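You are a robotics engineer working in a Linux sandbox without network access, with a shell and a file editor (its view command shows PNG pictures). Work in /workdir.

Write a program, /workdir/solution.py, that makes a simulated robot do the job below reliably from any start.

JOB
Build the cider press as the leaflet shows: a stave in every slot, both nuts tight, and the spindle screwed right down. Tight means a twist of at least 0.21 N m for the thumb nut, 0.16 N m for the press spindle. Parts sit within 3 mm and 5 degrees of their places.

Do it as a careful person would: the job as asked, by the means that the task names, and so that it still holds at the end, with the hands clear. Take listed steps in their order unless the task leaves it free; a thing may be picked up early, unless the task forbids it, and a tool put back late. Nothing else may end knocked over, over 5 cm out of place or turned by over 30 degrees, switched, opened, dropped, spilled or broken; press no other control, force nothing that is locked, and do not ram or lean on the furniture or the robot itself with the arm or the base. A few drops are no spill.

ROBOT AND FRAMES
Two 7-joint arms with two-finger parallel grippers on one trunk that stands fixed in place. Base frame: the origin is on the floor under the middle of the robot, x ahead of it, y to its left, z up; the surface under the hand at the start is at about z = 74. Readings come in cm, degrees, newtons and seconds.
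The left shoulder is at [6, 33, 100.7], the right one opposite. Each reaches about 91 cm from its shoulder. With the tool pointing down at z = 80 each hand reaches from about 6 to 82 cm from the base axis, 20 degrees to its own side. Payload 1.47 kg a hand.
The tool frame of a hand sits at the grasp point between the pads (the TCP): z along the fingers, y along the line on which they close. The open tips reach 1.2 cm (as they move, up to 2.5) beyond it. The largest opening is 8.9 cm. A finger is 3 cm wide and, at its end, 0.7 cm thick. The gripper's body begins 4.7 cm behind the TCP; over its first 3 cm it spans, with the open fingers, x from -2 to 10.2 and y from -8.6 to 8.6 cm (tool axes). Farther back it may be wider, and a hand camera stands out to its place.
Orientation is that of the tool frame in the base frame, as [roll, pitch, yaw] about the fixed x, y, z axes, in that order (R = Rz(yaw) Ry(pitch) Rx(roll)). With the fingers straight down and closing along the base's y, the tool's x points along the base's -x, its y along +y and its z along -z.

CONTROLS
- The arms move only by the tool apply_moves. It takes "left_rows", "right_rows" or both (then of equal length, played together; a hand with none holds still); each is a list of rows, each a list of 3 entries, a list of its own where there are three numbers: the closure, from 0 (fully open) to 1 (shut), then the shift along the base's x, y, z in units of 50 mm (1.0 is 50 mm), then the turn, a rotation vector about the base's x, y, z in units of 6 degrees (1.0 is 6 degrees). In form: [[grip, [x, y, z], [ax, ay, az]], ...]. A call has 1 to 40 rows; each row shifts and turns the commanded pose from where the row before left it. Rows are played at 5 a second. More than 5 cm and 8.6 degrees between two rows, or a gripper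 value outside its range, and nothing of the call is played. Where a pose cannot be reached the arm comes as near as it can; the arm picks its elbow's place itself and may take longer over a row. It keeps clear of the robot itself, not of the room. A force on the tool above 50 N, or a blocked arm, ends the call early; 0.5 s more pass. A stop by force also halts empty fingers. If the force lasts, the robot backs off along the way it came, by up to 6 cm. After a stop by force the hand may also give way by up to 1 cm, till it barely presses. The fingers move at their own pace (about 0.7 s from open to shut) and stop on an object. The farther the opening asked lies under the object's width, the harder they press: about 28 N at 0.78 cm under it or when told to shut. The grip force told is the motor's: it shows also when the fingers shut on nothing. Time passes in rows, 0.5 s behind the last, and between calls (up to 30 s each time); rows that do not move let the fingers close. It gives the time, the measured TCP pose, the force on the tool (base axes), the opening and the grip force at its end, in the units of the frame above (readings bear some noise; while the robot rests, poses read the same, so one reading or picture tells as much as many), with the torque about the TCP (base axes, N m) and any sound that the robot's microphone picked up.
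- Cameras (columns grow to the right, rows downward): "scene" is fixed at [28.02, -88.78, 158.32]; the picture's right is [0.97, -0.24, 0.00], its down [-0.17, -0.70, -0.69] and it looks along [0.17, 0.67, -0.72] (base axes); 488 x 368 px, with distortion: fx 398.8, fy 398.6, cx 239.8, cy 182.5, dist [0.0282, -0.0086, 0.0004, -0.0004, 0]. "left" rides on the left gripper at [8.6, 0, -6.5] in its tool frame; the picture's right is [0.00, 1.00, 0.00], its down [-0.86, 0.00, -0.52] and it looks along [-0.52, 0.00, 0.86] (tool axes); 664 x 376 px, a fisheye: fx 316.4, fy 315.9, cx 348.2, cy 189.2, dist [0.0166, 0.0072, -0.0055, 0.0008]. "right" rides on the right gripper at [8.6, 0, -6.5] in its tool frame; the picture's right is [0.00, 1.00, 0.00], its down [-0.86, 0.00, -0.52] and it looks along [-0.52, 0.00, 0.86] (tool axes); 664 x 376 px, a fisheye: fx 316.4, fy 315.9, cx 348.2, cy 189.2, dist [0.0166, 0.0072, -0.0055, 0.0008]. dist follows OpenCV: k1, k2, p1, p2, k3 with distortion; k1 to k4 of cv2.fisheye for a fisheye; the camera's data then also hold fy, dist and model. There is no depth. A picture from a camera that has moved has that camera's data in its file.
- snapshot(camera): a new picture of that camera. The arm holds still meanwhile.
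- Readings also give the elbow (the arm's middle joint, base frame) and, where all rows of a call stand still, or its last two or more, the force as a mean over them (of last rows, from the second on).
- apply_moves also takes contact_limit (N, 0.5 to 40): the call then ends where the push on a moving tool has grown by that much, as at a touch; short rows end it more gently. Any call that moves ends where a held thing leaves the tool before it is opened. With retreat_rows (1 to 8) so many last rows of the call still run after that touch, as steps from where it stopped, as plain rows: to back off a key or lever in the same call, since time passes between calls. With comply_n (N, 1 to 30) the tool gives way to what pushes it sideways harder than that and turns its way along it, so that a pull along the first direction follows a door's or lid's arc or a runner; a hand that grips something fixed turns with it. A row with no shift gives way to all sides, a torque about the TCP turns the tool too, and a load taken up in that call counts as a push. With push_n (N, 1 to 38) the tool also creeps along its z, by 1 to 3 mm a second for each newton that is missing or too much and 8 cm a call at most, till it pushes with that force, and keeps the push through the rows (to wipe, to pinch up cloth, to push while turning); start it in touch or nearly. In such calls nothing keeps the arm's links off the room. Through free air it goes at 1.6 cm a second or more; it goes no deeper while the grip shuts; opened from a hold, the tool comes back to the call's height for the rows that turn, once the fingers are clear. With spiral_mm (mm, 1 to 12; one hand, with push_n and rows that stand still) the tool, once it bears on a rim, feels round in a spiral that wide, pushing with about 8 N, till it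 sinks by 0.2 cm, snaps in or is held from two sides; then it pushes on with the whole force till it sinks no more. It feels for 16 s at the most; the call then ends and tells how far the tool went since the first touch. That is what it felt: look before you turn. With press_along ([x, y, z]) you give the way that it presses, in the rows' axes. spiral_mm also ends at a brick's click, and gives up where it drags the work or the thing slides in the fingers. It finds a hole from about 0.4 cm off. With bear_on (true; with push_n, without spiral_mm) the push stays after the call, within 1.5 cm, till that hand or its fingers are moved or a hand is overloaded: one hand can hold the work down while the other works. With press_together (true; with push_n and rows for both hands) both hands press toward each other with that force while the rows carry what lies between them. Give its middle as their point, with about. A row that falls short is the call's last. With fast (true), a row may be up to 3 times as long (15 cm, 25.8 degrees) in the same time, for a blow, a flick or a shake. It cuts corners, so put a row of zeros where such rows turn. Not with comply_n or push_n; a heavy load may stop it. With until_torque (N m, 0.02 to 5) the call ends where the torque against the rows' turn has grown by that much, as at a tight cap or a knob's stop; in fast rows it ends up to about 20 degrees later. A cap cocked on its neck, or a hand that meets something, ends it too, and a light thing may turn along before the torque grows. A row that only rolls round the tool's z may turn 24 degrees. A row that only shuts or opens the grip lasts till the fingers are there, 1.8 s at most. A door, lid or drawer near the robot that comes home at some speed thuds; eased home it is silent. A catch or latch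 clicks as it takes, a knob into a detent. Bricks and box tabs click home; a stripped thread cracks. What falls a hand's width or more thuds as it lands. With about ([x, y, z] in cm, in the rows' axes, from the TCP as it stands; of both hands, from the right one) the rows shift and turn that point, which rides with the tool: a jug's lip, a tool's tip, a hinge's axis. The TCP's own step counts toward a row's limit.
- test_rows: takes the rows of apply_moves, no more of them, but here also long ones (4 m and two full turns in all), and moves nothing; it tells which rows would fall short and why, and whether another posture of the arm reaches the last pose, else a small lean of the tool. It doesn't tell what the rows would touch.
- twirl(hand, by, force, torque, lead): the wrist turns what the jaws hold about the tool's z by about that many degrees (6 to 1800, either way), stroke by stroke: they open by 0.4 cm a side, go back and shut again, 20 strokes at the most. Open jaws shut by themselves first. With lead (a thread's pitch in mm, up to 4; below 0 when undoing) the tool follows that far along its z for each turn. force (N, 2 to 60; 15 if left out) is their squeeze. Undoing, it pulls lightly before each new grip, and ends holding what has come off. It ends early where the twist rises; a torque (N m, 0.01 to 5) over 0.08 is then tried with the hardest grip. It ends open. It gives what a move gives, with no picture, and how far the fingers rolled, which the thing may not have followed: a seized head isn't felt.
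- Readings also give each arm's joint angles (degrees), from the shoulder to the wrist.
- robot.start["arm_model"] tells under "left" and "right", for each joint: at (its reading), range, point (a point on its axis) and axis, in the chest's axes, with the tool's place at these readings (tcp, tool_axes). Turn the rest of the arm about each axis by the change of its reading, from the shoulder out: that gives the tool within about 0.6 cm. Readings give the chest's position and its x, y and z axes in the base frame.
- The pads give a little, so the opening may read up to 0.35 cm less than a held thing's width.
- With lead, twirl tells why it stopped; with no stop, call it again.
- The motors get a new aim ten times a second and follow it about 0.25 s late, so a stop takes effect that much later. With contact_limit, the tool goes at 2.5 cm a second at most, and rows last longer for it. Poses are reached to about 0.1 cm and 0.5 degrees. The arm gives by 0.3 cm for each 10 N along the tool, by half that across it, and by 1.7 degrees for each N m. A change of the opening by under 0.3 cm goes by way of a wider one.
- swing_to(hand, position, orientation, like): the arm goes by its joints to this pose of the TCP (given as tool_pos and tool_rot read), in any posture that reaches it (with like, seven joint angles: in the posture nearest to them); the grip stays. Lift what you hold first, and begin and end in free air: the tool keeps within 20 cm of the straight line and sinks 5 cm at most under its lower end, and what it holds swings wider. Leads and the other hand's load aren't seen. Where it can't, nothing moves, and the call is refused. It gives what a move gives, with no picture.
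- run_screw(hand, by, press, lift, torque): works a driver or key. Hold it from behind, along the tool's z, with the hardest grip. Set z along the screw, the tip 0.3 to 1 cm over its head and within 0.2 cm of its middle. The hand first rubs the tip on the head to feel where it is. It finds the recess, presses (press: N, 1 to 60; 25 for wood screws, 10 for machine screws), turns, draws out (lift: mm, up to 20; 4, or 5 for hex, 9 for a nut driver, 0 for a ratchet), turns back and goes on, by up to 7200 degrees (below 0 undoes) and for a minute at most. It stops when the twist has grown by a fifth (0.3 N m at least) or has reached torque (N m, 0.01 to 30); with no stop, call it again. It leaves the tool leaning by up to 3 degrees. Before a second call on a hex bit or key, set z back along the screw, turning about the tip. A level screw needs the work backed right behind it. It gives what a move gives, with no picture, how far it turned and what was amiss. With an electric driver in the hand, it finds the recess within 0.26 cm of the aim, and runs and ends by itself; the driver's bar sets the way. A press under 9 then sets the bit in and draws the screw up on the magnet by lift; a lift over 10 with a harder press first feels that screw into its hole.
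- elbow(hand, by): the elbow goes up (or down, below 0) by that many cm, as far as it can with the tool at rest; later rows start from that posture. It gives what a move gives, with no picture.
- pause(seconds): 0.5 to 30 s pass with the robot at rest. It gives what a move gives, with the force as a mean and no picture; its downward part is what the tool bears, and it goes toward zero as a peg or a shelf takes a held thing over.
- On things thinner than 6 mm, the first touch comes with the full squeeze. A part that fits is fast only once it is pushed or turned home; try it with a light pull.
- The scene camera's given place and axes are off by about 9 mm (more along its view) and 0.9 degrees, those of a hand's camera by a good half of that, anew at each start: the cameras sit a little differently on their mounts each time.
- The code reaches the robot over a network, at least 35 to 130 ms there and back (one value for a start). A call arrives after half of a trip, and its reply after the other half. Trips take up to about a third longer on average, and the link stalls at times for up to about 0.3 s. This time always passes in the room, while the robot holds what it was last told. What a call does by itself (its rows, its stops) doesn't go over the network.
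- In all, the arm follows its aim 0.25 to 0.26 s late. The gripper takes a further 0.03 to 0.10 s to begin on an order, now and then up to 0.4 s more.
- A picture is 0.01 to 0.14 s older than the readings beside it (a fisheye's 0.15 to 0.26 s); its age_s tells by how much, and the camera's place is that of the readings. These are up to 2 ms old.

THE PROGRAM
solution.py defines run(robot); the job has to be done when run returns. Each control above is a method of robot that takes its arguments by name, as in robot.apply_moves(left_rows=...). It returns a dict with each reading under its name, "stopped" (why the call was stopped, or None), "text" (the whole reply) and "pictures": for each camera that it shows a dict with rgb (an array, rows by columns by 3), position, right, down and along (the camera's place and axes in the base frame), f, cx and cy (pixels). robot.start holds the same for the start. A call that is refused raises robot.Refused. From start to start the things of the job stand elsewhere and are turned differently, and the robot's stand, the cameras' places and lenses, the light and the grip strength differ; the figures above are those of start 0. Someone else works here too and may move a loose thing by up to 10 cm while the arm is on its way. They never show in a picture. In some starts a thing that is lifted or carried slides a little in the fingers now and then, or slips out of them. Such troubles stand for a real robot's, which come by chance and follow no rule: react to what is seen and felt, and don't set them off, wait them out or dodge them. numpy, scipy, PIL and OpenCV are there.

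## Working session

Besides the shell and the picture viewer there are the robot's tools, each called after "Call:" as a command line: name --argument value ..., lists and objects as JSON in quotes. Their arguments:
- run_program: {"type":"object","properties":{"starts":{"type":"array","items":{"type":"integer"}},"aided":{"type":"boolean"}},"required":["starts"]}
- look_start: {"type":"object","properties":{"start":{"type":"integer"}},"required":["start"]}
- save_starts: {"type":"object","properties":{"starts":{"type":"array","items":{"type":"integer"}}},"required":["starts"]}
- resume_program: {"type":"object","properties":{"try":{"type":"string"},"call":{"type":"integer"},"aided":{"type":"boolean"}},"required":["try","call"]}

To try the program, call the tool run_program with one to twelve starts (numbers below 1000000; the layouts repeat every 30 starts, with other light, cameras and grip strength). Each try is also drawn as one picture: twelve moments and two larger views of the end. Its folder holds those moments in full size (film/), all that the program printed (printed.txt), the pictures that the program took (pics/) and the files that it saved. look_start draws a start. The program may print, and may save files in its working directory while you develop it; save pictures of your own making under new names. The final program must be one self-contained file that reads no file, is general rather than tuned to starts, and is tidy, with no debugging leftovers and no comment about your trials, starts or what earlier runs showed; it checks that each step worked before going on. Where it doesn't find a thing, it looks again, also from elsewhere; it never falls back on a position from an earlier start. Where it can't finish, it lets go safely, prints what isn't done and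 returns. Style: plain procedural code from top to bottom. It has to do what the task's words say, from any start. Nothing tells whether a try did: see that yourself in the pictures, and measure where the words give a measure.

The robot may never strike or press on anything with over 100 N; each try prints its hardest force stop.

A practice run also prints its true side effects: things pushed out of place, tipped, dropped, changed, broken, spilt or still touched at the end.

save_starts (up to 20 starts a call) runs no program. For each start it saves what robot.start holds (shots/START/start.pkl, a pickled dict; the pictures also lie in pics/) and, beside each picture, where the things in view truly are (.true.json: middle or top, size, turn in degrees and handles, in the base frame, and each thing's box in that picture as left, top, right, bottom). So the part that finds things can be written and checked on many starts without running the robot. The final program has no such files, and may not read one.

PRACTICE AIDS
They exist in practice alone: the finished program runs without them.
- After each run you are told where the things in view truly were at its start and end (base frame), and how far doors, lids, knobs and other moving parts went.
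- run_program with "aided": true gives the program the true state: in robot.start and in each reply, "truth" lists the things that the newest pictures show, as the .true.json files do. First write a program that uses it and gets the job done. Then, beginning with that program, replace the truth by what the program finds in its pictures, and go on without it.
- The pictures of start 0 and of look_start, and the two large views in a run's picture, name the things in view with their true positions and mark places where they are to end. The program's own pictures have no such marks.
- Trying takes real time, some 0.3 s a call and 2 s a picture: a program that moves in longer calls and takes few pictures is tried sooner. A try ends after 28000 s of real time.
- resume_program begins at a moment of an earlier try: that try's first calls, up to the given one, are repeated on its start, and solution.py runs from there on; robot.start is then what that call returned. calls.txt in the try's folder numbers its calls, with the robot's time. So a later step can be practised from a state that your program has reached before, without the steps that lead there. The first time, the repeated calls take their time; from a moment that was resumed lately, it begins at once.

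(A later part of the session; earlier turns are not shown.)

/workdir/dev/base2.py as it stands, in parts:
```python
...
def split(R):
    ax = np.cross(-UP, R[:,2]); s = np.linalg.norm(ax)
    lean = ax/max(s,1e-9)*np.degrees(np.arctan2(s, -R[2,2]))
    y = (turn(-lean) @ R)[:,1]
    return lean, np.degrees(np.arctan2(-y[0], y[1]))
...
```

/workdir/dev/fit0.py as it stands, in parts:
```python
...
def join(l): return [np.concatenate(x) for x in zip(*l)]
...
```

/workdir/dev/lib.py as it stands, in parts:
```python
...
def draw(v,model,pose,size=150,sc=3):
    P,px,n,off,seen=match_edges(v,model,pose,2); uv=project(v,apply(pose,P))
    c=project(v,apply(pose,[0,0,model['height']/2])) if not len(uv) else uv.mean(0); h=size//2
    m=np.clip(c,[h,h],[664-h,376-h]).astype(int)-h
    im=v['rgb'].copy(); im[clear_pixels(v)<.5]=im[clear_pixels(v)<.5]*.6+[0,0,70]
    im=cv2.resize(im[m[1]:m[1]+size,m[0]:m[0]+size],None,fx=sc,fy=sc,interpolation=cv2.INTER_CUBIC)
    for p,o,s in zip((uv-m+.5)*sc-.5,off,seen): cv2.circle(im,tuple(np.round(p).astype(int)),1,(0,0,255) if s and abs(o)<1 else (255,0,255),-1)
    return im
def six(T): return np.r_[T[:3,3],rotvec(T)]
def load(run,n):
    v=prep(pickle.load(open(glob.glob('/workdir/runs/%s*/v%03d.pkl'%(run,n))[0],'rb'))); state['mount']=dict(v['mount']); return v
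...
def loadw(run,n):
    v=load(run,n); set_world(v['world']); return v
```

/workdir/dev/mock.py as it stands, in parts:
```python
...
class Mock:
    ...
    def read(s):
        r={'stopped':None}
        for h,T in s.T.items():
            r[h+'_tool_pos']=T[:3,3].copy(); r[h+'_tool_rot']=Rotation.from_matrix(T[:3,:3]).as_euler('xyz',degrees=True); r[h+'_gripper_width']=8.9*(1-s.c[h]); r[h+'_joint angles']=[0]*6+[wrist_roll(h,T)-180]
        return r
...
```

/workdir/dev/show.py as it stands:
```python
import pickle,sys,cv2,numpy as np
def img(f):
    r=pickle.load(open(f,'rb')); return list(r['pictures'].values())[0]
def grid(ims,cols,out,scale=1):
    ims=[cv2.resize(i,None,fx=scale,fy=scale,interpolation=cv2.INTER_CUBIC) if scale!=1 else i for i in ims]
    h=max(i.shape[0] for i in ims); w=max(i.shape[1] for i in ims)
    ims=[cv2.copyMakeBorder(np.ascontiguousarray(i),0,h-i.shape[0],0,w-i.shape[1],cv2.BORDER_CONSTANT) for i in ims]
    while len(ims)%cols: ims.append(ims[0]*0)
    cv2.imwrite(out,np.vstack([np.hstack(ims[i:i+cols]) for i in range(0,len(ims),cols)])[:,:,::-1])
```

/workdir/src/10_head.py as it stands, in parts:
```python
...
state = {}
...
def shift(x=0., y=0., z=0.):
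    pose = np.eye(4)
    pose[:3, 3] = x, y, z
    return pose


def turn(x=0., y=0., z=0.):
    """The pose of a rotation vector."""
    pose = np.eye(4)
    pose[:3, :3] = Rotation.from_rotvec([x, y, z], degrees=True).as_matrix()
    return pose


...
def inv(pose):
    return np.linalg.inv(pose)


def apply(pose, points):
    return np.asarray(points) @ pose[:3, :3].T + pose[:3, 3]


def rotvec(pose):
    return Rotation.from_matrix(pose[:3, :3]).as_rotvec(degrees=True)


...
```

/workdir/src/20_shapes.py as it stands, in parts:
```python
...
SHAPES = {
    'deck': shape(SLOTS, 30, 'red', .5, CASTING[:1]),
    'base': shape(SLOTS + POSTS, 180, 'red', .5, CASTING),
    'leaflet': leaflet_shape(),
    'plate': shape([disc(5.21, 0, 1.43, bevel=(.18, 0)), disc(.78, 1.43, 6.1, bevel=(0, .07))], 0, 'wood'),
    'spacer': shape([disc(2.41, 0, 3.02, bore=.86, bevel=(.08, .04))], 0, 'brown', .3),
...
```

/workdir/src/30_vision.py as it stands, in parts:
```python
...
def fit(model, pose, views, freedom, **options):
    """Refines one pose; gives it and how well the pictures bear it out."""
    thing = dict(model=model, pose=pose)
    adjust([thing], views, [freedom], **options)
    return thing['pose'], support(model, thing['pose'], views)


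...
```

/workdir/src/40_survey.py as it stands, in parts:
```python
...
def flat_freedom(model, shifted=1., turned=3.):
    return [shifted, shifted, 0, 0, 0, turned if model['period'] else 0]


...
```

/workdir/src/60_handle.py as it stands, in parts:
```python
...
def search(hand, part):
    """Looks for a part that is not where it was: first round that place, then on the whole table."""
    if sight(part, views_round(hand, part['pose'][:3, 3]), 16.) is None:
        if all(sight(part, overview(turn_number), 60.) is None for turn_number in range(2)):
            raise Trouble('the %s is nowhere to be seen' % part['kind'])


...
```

View /workdir/runs/021_start2/film.png

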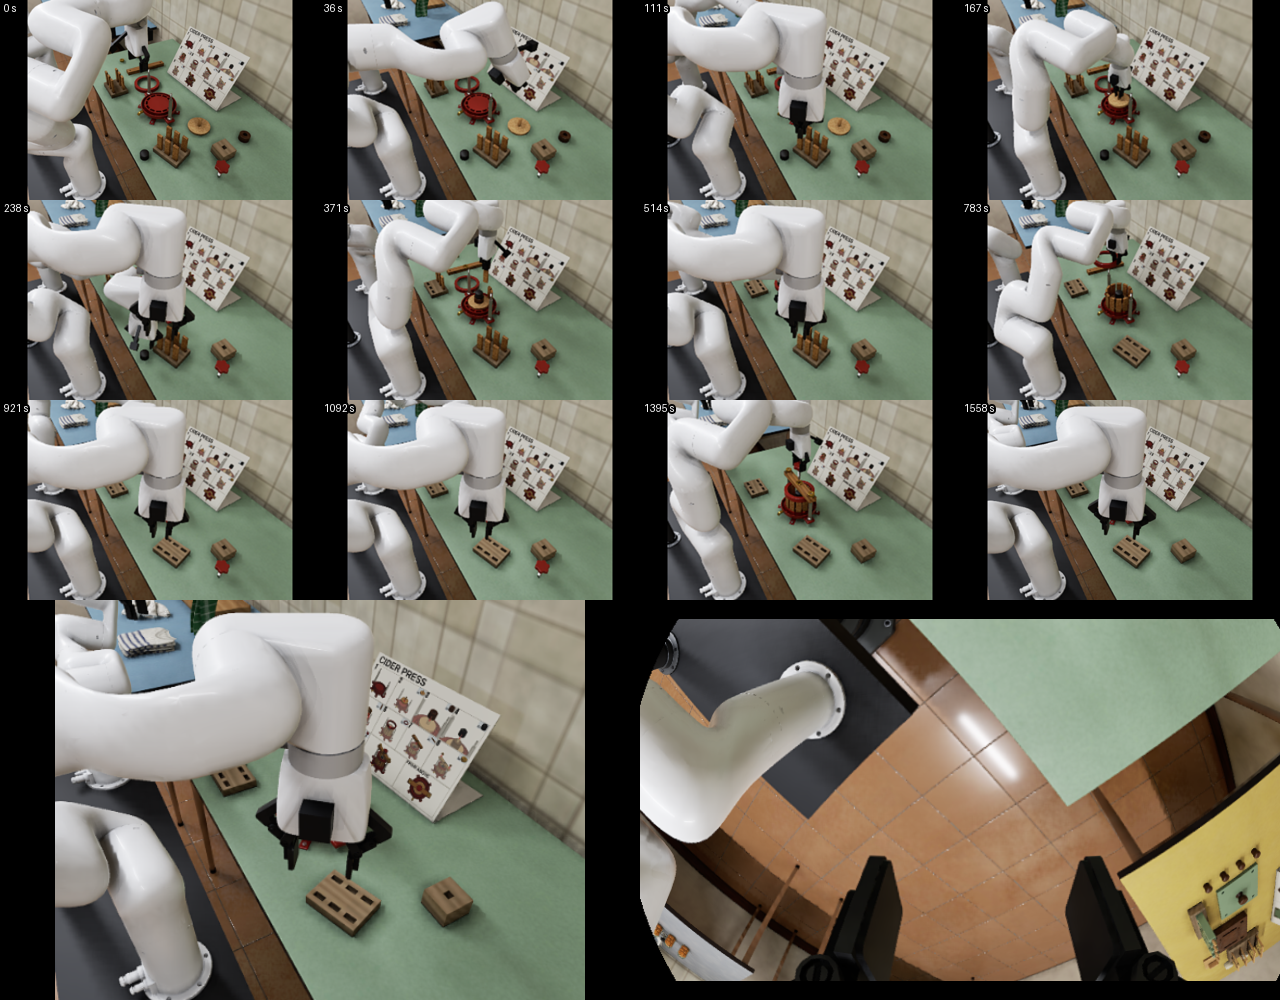

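```bash
cd /workdir; python3 - <<'E'
import pickle,glob
f=sorted(glob.glob('runs/021_start2/v*.pkl'))
for g in f[-1],f[-5],f[18]:
    v=pickle.load(open(g,'rb')); print([t for t in v['truth'] if 'stave' not in t['name']]); print()
E
grep -n -A12 TROUBLE runs/021_start0/log.txt | grep -e picture -e sight -e TROUBLE | cut -c1-80;  grep -n -A22 TROUBLE runs/021_start2/log.txt | grep -e picture -e sight -e TROUBLE | cut -c1-80; ls runs/021_start2/v*.pkl | wc -l; du -sh runs
```

```text
[{'name': 'pressing plate', 'centre': [48.5, -10.0, 81.8], 'size': [10.5, 10.5, 6.0], 'yaw': -19.0, 'tilt': 0, 'foot_top_z': [78.8, 84.8]}, {'name': 'spacer block', 'centre': [48.5, -10.0, 81.7], 'size': [4.8, 4.8, 3.0], 'yaw': -109.0, 'tilt': 0, 'foot_top_z': [80.2, 83.2]}, {'name': 'iron thrust block', 'centre': [48.5, -10.1, 84.8], 'size': [3.8, 3.8, 3.2], 'yaw': -17.0, 'tilt': 0, 'foot_top_z': [83.2, 86.4]}, {'name': 'basket hoop', 'centre': [48.7, -10.0, 86.5], 'size': [14.6, 14.6, 2.1], 'yaw': 31.0, 'tilt': 0, 'foot_top_z': [85.5, 87.6]}]

[{'name': 'pressing plate', 'centre': [48.5, -10.0, 81.8], 'size': [10.5, 10.5, 6.0], 'yaw': -19.0, 'tilt': 0, 'foot_top_z': [78.8, 84.8]}, {'name': 'spacer block', 'centre': [48.5, -10.0, 81.7], 'size': [4.8, 4.8, 3.0], 'yaw': -109.0, 'tilt': 0, 'foot_top_z': [80.2, 83.2]}, {'name': 'iron thrust block', 'centre': [48.5, -10.1, 84.8], 'size': [3.8, 3.8, 3.2], 'yaw': -17.0, 'tilt': 0, 'foot_top_z': [83.2, 86.4]}, {'name': 'basket hoop', 'centre': [48.7, -10.0, 86.5], 'size': [14.6, 14.6, 2.1], 'yaw': 31.0, 'tilt': 0, 'foot_top_z': [85.5, 87.6]}]

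[{'name': 'pressing plate', 'centre': [59.4, -29.2, 77.0], 'size': [10.5, 10.5, 6.0], 'yaw': -49.0, 'tilt': 0, 'foot_top_z': [74.0, 80.0]}, {'name': 'spacer block', 'centre': [72.9, -44.4, 75.5], 'size': [4.8, 4.8, 3.0], 'yaw': -64.0, 'tilt': 0, 'foot_top_z': [74.0, 77.0]}, {'name': 'iron thrust block', 'centre': [29.6, -31.7, 75.6], 'size': [3.8, 3.8, 3.2], 'yaw': -107.0, 'tilt': 0, 'foot_top_z': [74.0, 77.2]}, {'name': 'basket hoop', 'centre': [52.6, 11.1, 75.0], 'size': [14.6, 14.6, 2.1], 'yaw': 31.0, 'tilt': 0, 'foot_top_z': [74.0, 76.1]}]

392:[376 711s] TROUBLE the right hand was stopped on its way: stopped in row 3 (
393-[378 713s] picture 75
395-[383 718s] picture 76
396-[386 723s] picture 77
402-[386 723s] sight stave 0.12 [ 46.93 -33.67  75.     0.     0.    97.41]
404-[390 731s] picture 78
561:[547 1135s] TROUBLE the left hand was stopped on its way: stopped in row 12 
562-[549 1137s] picture 108
563-[554 1143s] picture 109
564-[557 1146s] picture 110
565-[560 1152s] picture 111
568-[560 1152s] sight nut 13.48 [ 53.2   15.28  74.     0.     0.   179.5 ]
570-[567 1167s] picture 112
573-[567 1167s] sight nut 0.11 [ 53.11  15.22  74.     0.     0.   179.5 ]
445:[439 826s] TROUBLE the left hand was stopped on its way: stopped in row 7 (l
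446-[441 828s] picture 85
447-[446 834s] picture 86
448-[449 837s] picture 87
449-[452 842s] picture 88
456-[452 842s] sight beam 6.65 [ 58.97  21.75  74.     0.     0.   168.65]
458-[456 850s] picture 89
463-[456 850s] sight beam 0.04 [ 59.    21.74  74.     0.     0.   168.56]
464-[459 855s] picture 90
467-[459 855s] sight beam 0.03 [ 58.99  21.73  74.     0.     0.   168.5 ]
125
966M	runs
```

```bash
cd /workdir; cat > dev/t1.py <<'E'
exec(open('/workdir/dev/lib.py').read())
ims=[load('021_start0',n)['rgb'] for n in (75,76,77,109)]+[load('021_start2',n)['rgb'] for n in (86,125)]
grid(ims,2,'view/a.png')
print([t for t in load('021_start0',76)['truth'] if 'stave' in t['name'] and t['centre'][1]<-25])
E
python3 dev/t1.py
```

```text
[{'name': 'oak stave', 'centre': [46.5, -29.6, 79.8], 'size': [2.4, 1.0, 9.6], 'yaw': -83.0, 'tilt': 0, 'foot_top_z': [75.0, 84.6]}, {'name': 'oak stave', 'centre': [47.0, -33.6, 79.8], 'size': [2.4, 1.0, 9.6], 'yaw': -83.0, 'tilt': 0, 'foot_top_z': [75.0, 84.6]}]
```

View /workdir/view/a.png

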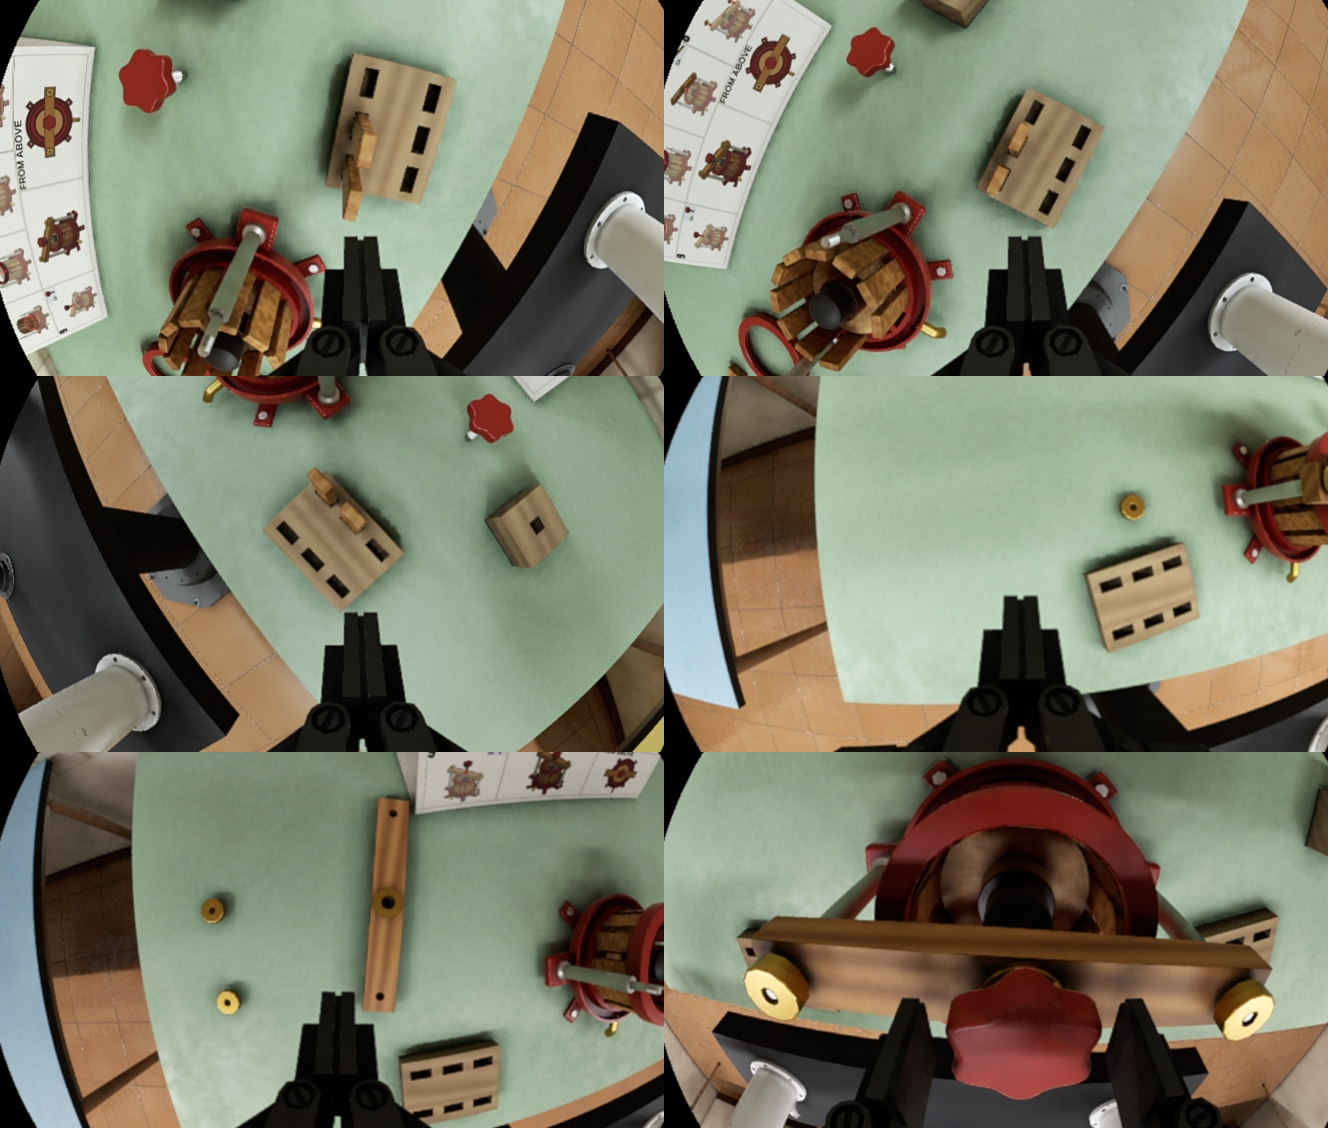

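```bash
cd /workdir; grep -h sight runs/021_*/log.txt | awk '$(NF>0)' | grep -v -E "sight [a-z ]+ 0\.[0-2]" | cut -c1-100; cat > dev/t1.py <<'E'
exec(open('/workdir/dev/lib.py').read())
import re
def pics(run,word):
    L=open(glob.glob('runs/'+run+'/log.txt')[0]).read().split('\n'); n=0; out=[]
    for l in L:
        m=re.search(r'picture (\d+)',l)
        if m: n=int(m.group(1))
        if word in l: out.append(n)
    return out
for low in (7.6,8.6):
  M=dict(SHAPES['stave']); M['edges']=M['edges'][M['edges'][:,0,2]>low]
  for run in '021_start0','021_start1','021_start2':
    o=[]
    for n in pics(run,'check stave'):
        v=loadw(run,n); b=state['base']['pose']; S=[b@turn(z=30*k)@shift(6,0,3)@turn(z=90) for k in range(12)]
        tip=apply(v['tool'],[0,0,2]); g=min(S,key=lambda p:np.linalg.norm((p[:3,3]-tip)[:2]))
        o.append('%.2f/%.2f'%(fit(M,g,[v],flat_freedom(M,.1,2),reaches=(3,2,1.5))[1],max(fit(M,g@shift(z=z),[v],flat_freedom(M,.1,2),reaches=(3,2,1.5))[1] for z in(-.6,-1.2,-1.8))))
    print(low,run,' '.join(o))
ims=[]
for run in '021_start0','021_start2':
  for n in pics(run,'screw spindle')[:1]+pics(run,'screw end spindle'):
    v=loadw(run,n); b=state['base']['pose']; sp=[t for t in state['things'] if t['kind']=='spindle'][0]
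    M=dict(sp['model']); M['edges']=M['edges'][M['edges'][:,0,2]>6]
    R=[fit(M,b@shift(z=z)@turn(z=rotvec(sp['pose'])[2]),[v],[.05,.05,.5,0,0,10]) for z in np.arange(12.4,14.6,.3)]; p,s=max(R,key=lambda r:r[1]); print(s,six(inv(b)@p)); ims.append(draw(v,M,p,220,2))
grid(ims,4,'view/a.png')
E
python3 dev/t1.py
```

```text
[390 731s] sight stave 1.1 [ 46.91 -33.22  74.     0.     0.    98.75]
[560 1152s] sight nut 13.48 [ 53.2   15.28  74.     0.     0.   179.5 ]
[452 842s] sight beam 6.65 [ 58.97  21.75  74.     0.     0.   168.65]
7.6 021_start0 0.95/0.66 0.71/0.58 0.68/0.61 0.76/0.61 0.74/0.47 0.89/0.75 0.97/0.66 0.82/0.74 0.76/0.61 0.84/0.82 0.71/0.66 0.32/0.47
7.6 021_start1 0.68/0.53 0.63/0.53 0.47/0.55 0.55/0.58 0.71/0.55 0.95/0.68 0.84/0.58 0.76/0.68 0.79/0.53 0.76/0.74 0.66/0.58 0.68/0.61
7.6 021_start2 0.87/0.58 0.45/0.53 0.74/0.53 0.76/0.50 0.79/0.53 0.89/0.68 0.79/0.54 0.74/0.68 0.71/0.74 0.87/0.71 0.66/0.50 0.79/0.61
8.6 021_start0 0.94/0.59 0.75/0.59 0.75/0.62 0.88/0.69 0.78/0.44 0.89/0.75 0.97/0.59 0.84/0.66 0.72/0.62 0.84/0.78 0.69/0.69 0.22/0.41
8.6 021_start1 0.78/0.59 0.72/0.56 0.47/0.50 0.62/0.44 0.78/0.62 0.91/0.62 0.84/0.53 0.72/0.62 0.78/0.47 0.69/0.69 0.66/0.59 0.69/0.59
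8.6 021_start2 0.88/0.59 0.50/0.59 0.91/0.59 0.81/0.59 0.75/0.50 0.88/0.59 0.79/0.54 0.69/0.62 0.78/0.78 0.88/0.62 0.75/0.53 0.84/0.62
0.65 [   0.08   -0.07   14.23   -0.     -0.   -179.67]
0.4470588235294118 [   0.09   -0.05   12.7    -0.     -0.   -176.45]
0.6 [   0.02   -0.03   14.33   -0.     -0.   -178.53]
0.5119047619047619 [   0.03   -0.05   12.73   -0.     -0.   -177.58]
```

View /workdir/view/a.png

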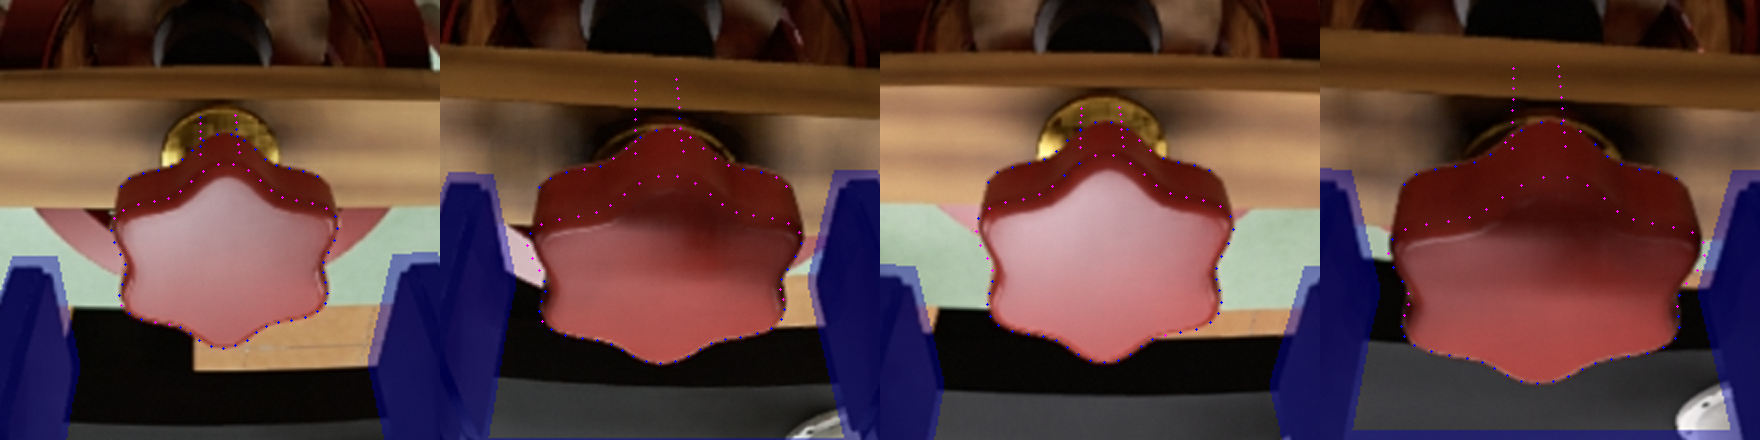

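```bash
cd /workdir && ls && wc -l src/* && cat src/05_dev.txt src/10_head.py src/20_shapes.py
```

```text
dev
pics
runs
shots
solution.py
src
start0
view
   25 src/05_dev.txt
   89 src/10_head.py
  160 src/20_shapes.py
  168 src/25_motion.py
  216 src/30_vision.py
  122 src/40_survey.py
  101 src/50_plan.py
  211 src/60_handle.py
   35 src/90_run.py
 1127 total

import pickle, os
np.set_printoptions(precision=2, suppress=True, linewidth=250, legacy='1.25')
_views = []
def dev_note(*words):
    with open('log.txt', 'a') as f:
        print('[%d %.0fs]' % (state.get('calls', 0), state['now'].get('time_s', 0)), *words, file=f)
def dev_six(pose):
    return np.r_[pose[:3, 3], rotvec(pose)]
def dev_world():
    def plain(t):
        return {k: (state['things'].index(v) if False else [i for i, o in enumerate(state['things']) if o is v][0]) if k == 'rack' else v for k, v in t.items() if k != 'model'}
    return dict(things=[plain(t) for t in state['things']], mount=dict(state['mount']), tone=state.get('table tone'),
                held={h: [i for i, o in enumerate(state['things']) if o is p][0] for h, p in state['held'].items()},
                closure=dict(state['closure']), out=set(state['out']))
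def dev_keep(view):
    _views.append(1)
    pickle.dump(dict(view, mount=dict(state['mount']), world=dev_world(), truth=state['now'].get('truth')), open('v%03d.pkl' % len(_views), 'wb'))
    dev_note('picture', len(_views))
def dev_truth(part, expected):
    T = [t for t in state['now'].get('truth') or [] if part['kind'].split()[0] in t['name']]
    if T:
        m = apply(expected, [0, 0, {'thrust block': 1.6}.get(part['kind'], part['model']['height'] / 2)])
        t = min(T, key=lambda t: np.linalg.norm(np.array(t['centre']) - m))
        dev_note('   truth', part['kind'], t['centre'], 'off', (np.array(t['centre']) - m) @ expected[:3, :3], 'tilt', t.get('tilt'))
"""Builds the cider press of the leaflet with two arms and their hand cameras.

Lengths are in cm and angles in degrees. A pose is a 4 x 4 matrix in the base frame. A part's own frame
has its origin in the middle of its underside, with z along its upright axis.
"""
import itertools

import cv2
import numpy as np
from scipy import ndimage
from scipy.spatial.transform import Rotation

HANDS = {'left': 1, 'right': -1}
UP = np.array([0., 0., 1.])
TABLE = 74.
FULL_OPEN = 8.9
TRAVEL_MARGIN = 1.3

state = {}


class Trouble(Exception):
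    """A step did not work; the text says what was seen or felt."""


# ---------------------------------------------------------------- poses

def shift(x=0., y=0., z=0.):
    pose = np.eye(4)
    pose[:3, 3] = x, y, z
    return pose


def turn(x=0., y=0., z=0.):
    """The pose of a rotation vector."""
    pose = np.eye(4)
    pose[:3, :3] = Rotation.from_rotvec([x, y, z], degrees=True).as_matrix()
    return pose


def nudge(six):
    return shift(*six[:3]) @ turn(*six[3:6])


def inv(pose):
    return np.linalg.inv(pose)


def apply(pose, points):
    return np.asarray(points) @ pose[:3, :3].T + pose[:3, 3]


def rotvec(pose):
    return Rotation.from_matrix(pose[:3, :3]).as_rotvec(degrees=True)


def heading(vector):
    return np.degrees(np.arctan2(vector[1], vector[0]))


def pointing_down(yaw, pitch=0.):
    """A tool orientation. At yaw 0 the camera is on the robot's side; a negative pitch raises it."""
    return turn(z=yaw) @ turn(y=-pitch) @ np.diag([-1., 1., -1., 1.])


def lean_and_yaw(tool):
    """Splits a tool orientation into a lean from the vertical (a rotation vector) and a yaw."""
    axis = np.cross(-UP, tool[:3, 2])
    size = np.linalg.norm(axis)
    lean = axis / max(size, 1e-9) * np.degrees(np.arctan2(size, -tool[2, 2]))
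    return lean, heading((turn(*-lean) @ tool)[:, 1]) - 90


def shoulder(hand):
    return np.array([6., 33. * HANDS[hand], 100.7])


def wrist_roll(hand, tool):
    """The tool's yaw from the arm's direction, 0 to 360: about the last joint's angle plus 180."""
    return HANDS[hand] * (lean_and_yaw(tool)[1] - heading(tool[:3, 3] - shoulder(hand))) % 360


def spare_reach(hand, tool):
    """How far the pose lies inside the arm's reach; negative if it is too far out or too close."""
    wrist = tool[:3, 3] - 24.7 * tool[:3, 2] - shoulder(hand)
    along = wrist @ tool[:3, 2]
    span = np.hypot(np.sqrt(max(wrist @ wrist - along ** 2, 0.)) - 7.6, along)
    return min(64.2 - span, span - 23.)


# ---------------------------------------------------------------- shapes

def disc(radius, low, high, bore=0., lobes=0., at=(0., 0.), bevel=(0., 0.)):
    """An upright cylinder, bevelled below and above. A solid of no height is only an outline, such as a hole's."""
    return dict(radius=radius, bore=bore, lobes=lobes, low=low, high=high, pose=shift(*at), bevel=bevel)


def block(half_x, half_y, low, high, at=(0., 0.), yaw=0.):
    return dict(half=np.array([half_x, half_y]), low=low, high=high, pose=turn(z=yaw) @ shift(*at), bevel=(0., 0.))


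def rim(solid, radius, spacing):
    """Points round a solid's plan, and the outward normals there."""
    if 'half' in solid:
        points, normals = [], []
        for normal in np.array([[1., 0], [0, 1], [-1, 0], [0, -1]]):
            side = normal[::-1] * solid['half']
            count = max(2, int(2 * np.abs(side).sum() / spacing))
            points += [normal * solid['half'] + side * t for t in np.arange(1 - count, count, 2) / (count + .5)]
            normals += [normal] * count
    else:
        angle = np.linspace(0, 2 * np.pi, max(12, int(2 * np.pi * radius / spacing)), endpoint=False)
        out = np.c_[np.cos(angle), np.sin(angle)]
        points = out * (radius + solid['lobes'] * np.cos(6 * angle))[:, None]
        normals = points + out[:, ::-1] * [-1, 1] * (6 * solid['lobes'] * np.sin(6 * angle))[:, None]
        normals /= np.linalg.norm(normals, axis=1)[:, None]
    return np.pad(points, ((0, 0), (0, 1))), np.pad(normals, ((0, 0), (0, 1)))


def edges_of(solid, spacing):
    """Rows of point, direction and the normals of the two faces that meet there."""
    rows = []
    flat = solid['low'] == solid['high']
    under, over = solid['bevel']
    for point, normal in zip(*rim(solid, solid.get('radius'), spacing)):
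        along = np.cross(UP, normal)
        rows.append([point + UP * solid['high'] - over * (UP + normal), along, UP, UP if flat else normal])
        if not flat:
            rows.append([point + UP * solid['low'] + under * (UP - normal), along, -UP, normal])
    if solid.get('bore'):
        for point, normal in zip(*rim(solid, solid['bore'], spacing)):
            for z, face in (solid['high'], UP), (solid['low'], -UP):
                rows.append([point + UP * z, np.cross(UP, normal), face, face])
    if 'half' in solid:
        for z in np.arange(solid['low'] + spacing, solid['high'] - spacing / 2, 2 * spacing):
            for x, y in (1, 1), (1, -1), (-1, 1), (-1, -1):
                rows.append([[*(solid['half'] * [x, y]), z], UP, [x, 0, 0], [0, y, 0]])
    rows = np.array(rows) @ solid['pose'][:3, :3].T
    rows[:, 0] += solid['pose'][:3, 3]
    return rows


def inside(solid, points):
    local = apply(inv(solid['pose']), points)
    level = (local[..., 2] > solid['low']) & (local[..., 2] < solid['high'])
    if 'half' in solid:
        return level & (np.abs(local[..., :2]) < solid['half']).all(-1)
    radius = np.hypot(local[..., 0], local[..., 1])
    return level & (radius < solid['radius'] - solid['lobes']) & (radius >= solid['bore'])


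def cloud(solid, spacing):
    """Points all through a solid, its edges included."""
    half = solid['half'] if 'half' in solid else [solid['radius'] + solid['lobes']] * 2
    spans = (-half[0], half[0]), (-half[1], half[1]), (solid['low'], solid['high'])
    fewest = (2, 2, 2) if 'half' in solid else (7, 7, 2)
    axes = [np.linspace(a, b, int(np.clip((b - a) / spacing + 2, least, 20))) for (a, b), least in zip(spans, fewest)]
    points = np.stack(np.meshgrid(*axes), -1).reshape(-1, 3)
    if 'radius' in solid:
        radius = np.maximum(np.hypot(points[:, 0], points[:, 1]), 1e-9)
        points[:, :2] *= (np.minimum(radius, half[0]) / radius)[:, None]
    return apply(solid['pose'], points)


def shape(solids, period, tint, spacing=.4, bulk=()):
    """period: the turn after which the thing looks the same (0 if it is round); bulk: solids with no clear edges."""
    edges = np.concatenate([edges_of(solid, spacing) for solid in solids])
    solids = [solid for solid in (*solids, *bulk) if solid['high'] > solid['low']]
    faces = []
    for solid in solids:
        ring = .6 * rim(solid, (solid.get('radius', 0) + solid.get('bore', 0)) / 1.2, 4 * spacing)[0]
        faces.append(apply(solid['pose'], ring + UP * solid['high']))
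    return dict(solids=solids, edges=edges, faces=np.concatenate(faces), period=period, tint=tint, spacing=spacing,
                clouds=[cloud(solid, 1.3) for solid in solids], radius=np.hypot(*edges[:, 0, :2].T).max(),
                height=edges[:, 0, 2].max())


def rack_shape(full):
    """A rack with a stave standing at each of the given places."""
    solids = [block(6.3, 4.8, 0, 2.42)]
    for at in RACK_PLACES:
        solids.append(block(1.18, .48, 2.42, 10.6, at) if at in full else block(1.3, .6, 2.42, 2.42, at))
    return shape(solids, 180 if len(full) in (0, 6) else 360, 'wood', .7)


def leaflet_shape():
    """It is found by the foot of its sloping sheet; as an obstacle it is a flight of steps."""
    foot = shape([dict(block(5., 21., -.1, 0), pose=turn(y=-61) @ shift(5.))], 120, 'white', 1.)
    steps = [block(13 - 1.2 * k, 21.3, 0, 4.45 * (k + 1), (13 + 1.2 * k, 0)) for k in range(6)]
    return dict(foot, edges=foot['edges'][foot['edges'][:, 0, 2] < 8], clouds=[cloud(step, 30.) for step in steps])


def fingertip(width):
    """How far the tips reach beyond the TCP at this opening."""
    return np.sqrt(5.5 ** 2 - (width / 2 - .9) ** 2) - 3


def finger_solids(width):
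    tip = fingertip(width)
    return [block(1.5, thick / 2, low, high, (0, side * (width + thick) / 2))
            for side in (-1, 1) for thick, low, high in ((.7, tip - 1, tip), (1.3, -2, tip - 1))]


def knuckle_solids(width):
    return [block(.8, .5, -6, -1.9 - .65 * step, (0, side * min(width / 2 + 1.8 + .95 * step, 8.1)))
            for side in (-1, 1) for step in range(4)]


HAND_BODY = [block(2.3, 5.2, -8.5, -4.7), block(3.7, 5.2, -15, -8.5), block(1.3, 1.7, -15, -8.5, (-4.3, 0)),
             block(4.4, 2., -10, -6., (6.8, 0)), disc(5.5, -28, -15)]
CAMERA_MOUNT = shift(8.6, 0, -6.5) @ turn(z=90) @ turn(x=-31.13)
DECK = 4.8
POST = 10.4
STUD_TOP = 18.6
RACK_PLACES = [(x, y) for y in (-2.9, 2.9) for x in (-4., 0., 4.)]
SLOTS = [block(.52, 1.22, DECK, DECK, (6, 0), 30 * k) for k in range(12)]
POSTS = [disc(radius, low, high, at=(0, side * POST))
         for side in (-1, 1) for radius, low, high in ((.8, 3, 15), (.39, 15, STUD_TOP))]
CASTING = [disc(8.5, 0, DECK - .05), block(1.9, 12., 0, 2.5), block(12.5, .8, 0, 3.5)]
CASTING += [block(10.5, 1., 0, 1.5, yaw=yaw) for yaw in (-37, 37)]
# Limits of log(red / green), log(green / blue) and log(green), each less the table's.
TINTS = {
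    'table': ((-.12, -.12, -.9), (.1, .12, .4)),
    'red': ((.4, -.3, -3), (3, .4, .3)),
    'wood': ((.17, -.02, -1.5), (.9, .9, .5)),
    'brown': ((.2, -.1, -2.5), (.9, .6, -.25)),
    'black': ((-.15, -.4, -4), (.35, .15, -.5)),
    'brass': ((.1, .25, -1.6), (.9, 3, .6)),
    'white': ((.05, -.25, -.5), (.35, .05, .7)),
}
SHAPES = {
    'deck': shape(SLOTS, 30, 'red', .5, CASTING[:1]),
    'base': shape(SLOTS + POSTS, 180, 'red', .5, CASTING),
    'leaflet': leaflet_shape(),
    'plate': shape([disc(5.21, 0, 1.43, bevel=(.18, 0)), disc(.78, 1.43, 6.1, bevel=(0, .07))], 0, 'wood'),
    'spacer': shape([disc(2.41, 0, 3.02, bore=.86, bevel=(.08, .04))], 0, 'brown', .3),
    'thrust block': shape([disc(1.86, 0, 2.71, bevel=(.06, .02))], 0, 'black', .3),
    'stave': shape([block(1.18, .48, 0, 9.6)], 180, 'wood', .22),
    'stave top': shape([block(1.18, .48, 6.5, 9.6)], 180, 'wood', .22),
    'hoop': shape([disc(7.2, 0, 2.05, bore=5.6)], 0, 'red', .7),
    'beam': shape([block(12.2, 1.8, 0, 2.22), disc(1.6, 2.22, 2.6, bore=.74)]
                  + [disc(.455, 2.22, 2.22, at=(side * POST, 0)) for side in (-1, 1)], 180, 'wood', .6),
    'nut': shape([disc(1.48, 0, 1.6, bore=.39, bevel=(.17, .03))], 0, 'brass', .25),
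    'spindle': shape([disc(.55, .2, 5.3), disc(2.45, 6.37, 7.7, lobes=.24, bevel=(.06, .05))], 60, 'red', .3),
    'rack': rack_shape(RACK_PLACES),
    'arm base': shape([disc(9., 0, 38)], 0, 'white', 3.),
    'holder': shape([block(3.48, 3.48, 0, 4.62), block(.78, .78, 4.62, 4.62)], 90, 'wood', .6),
}
```

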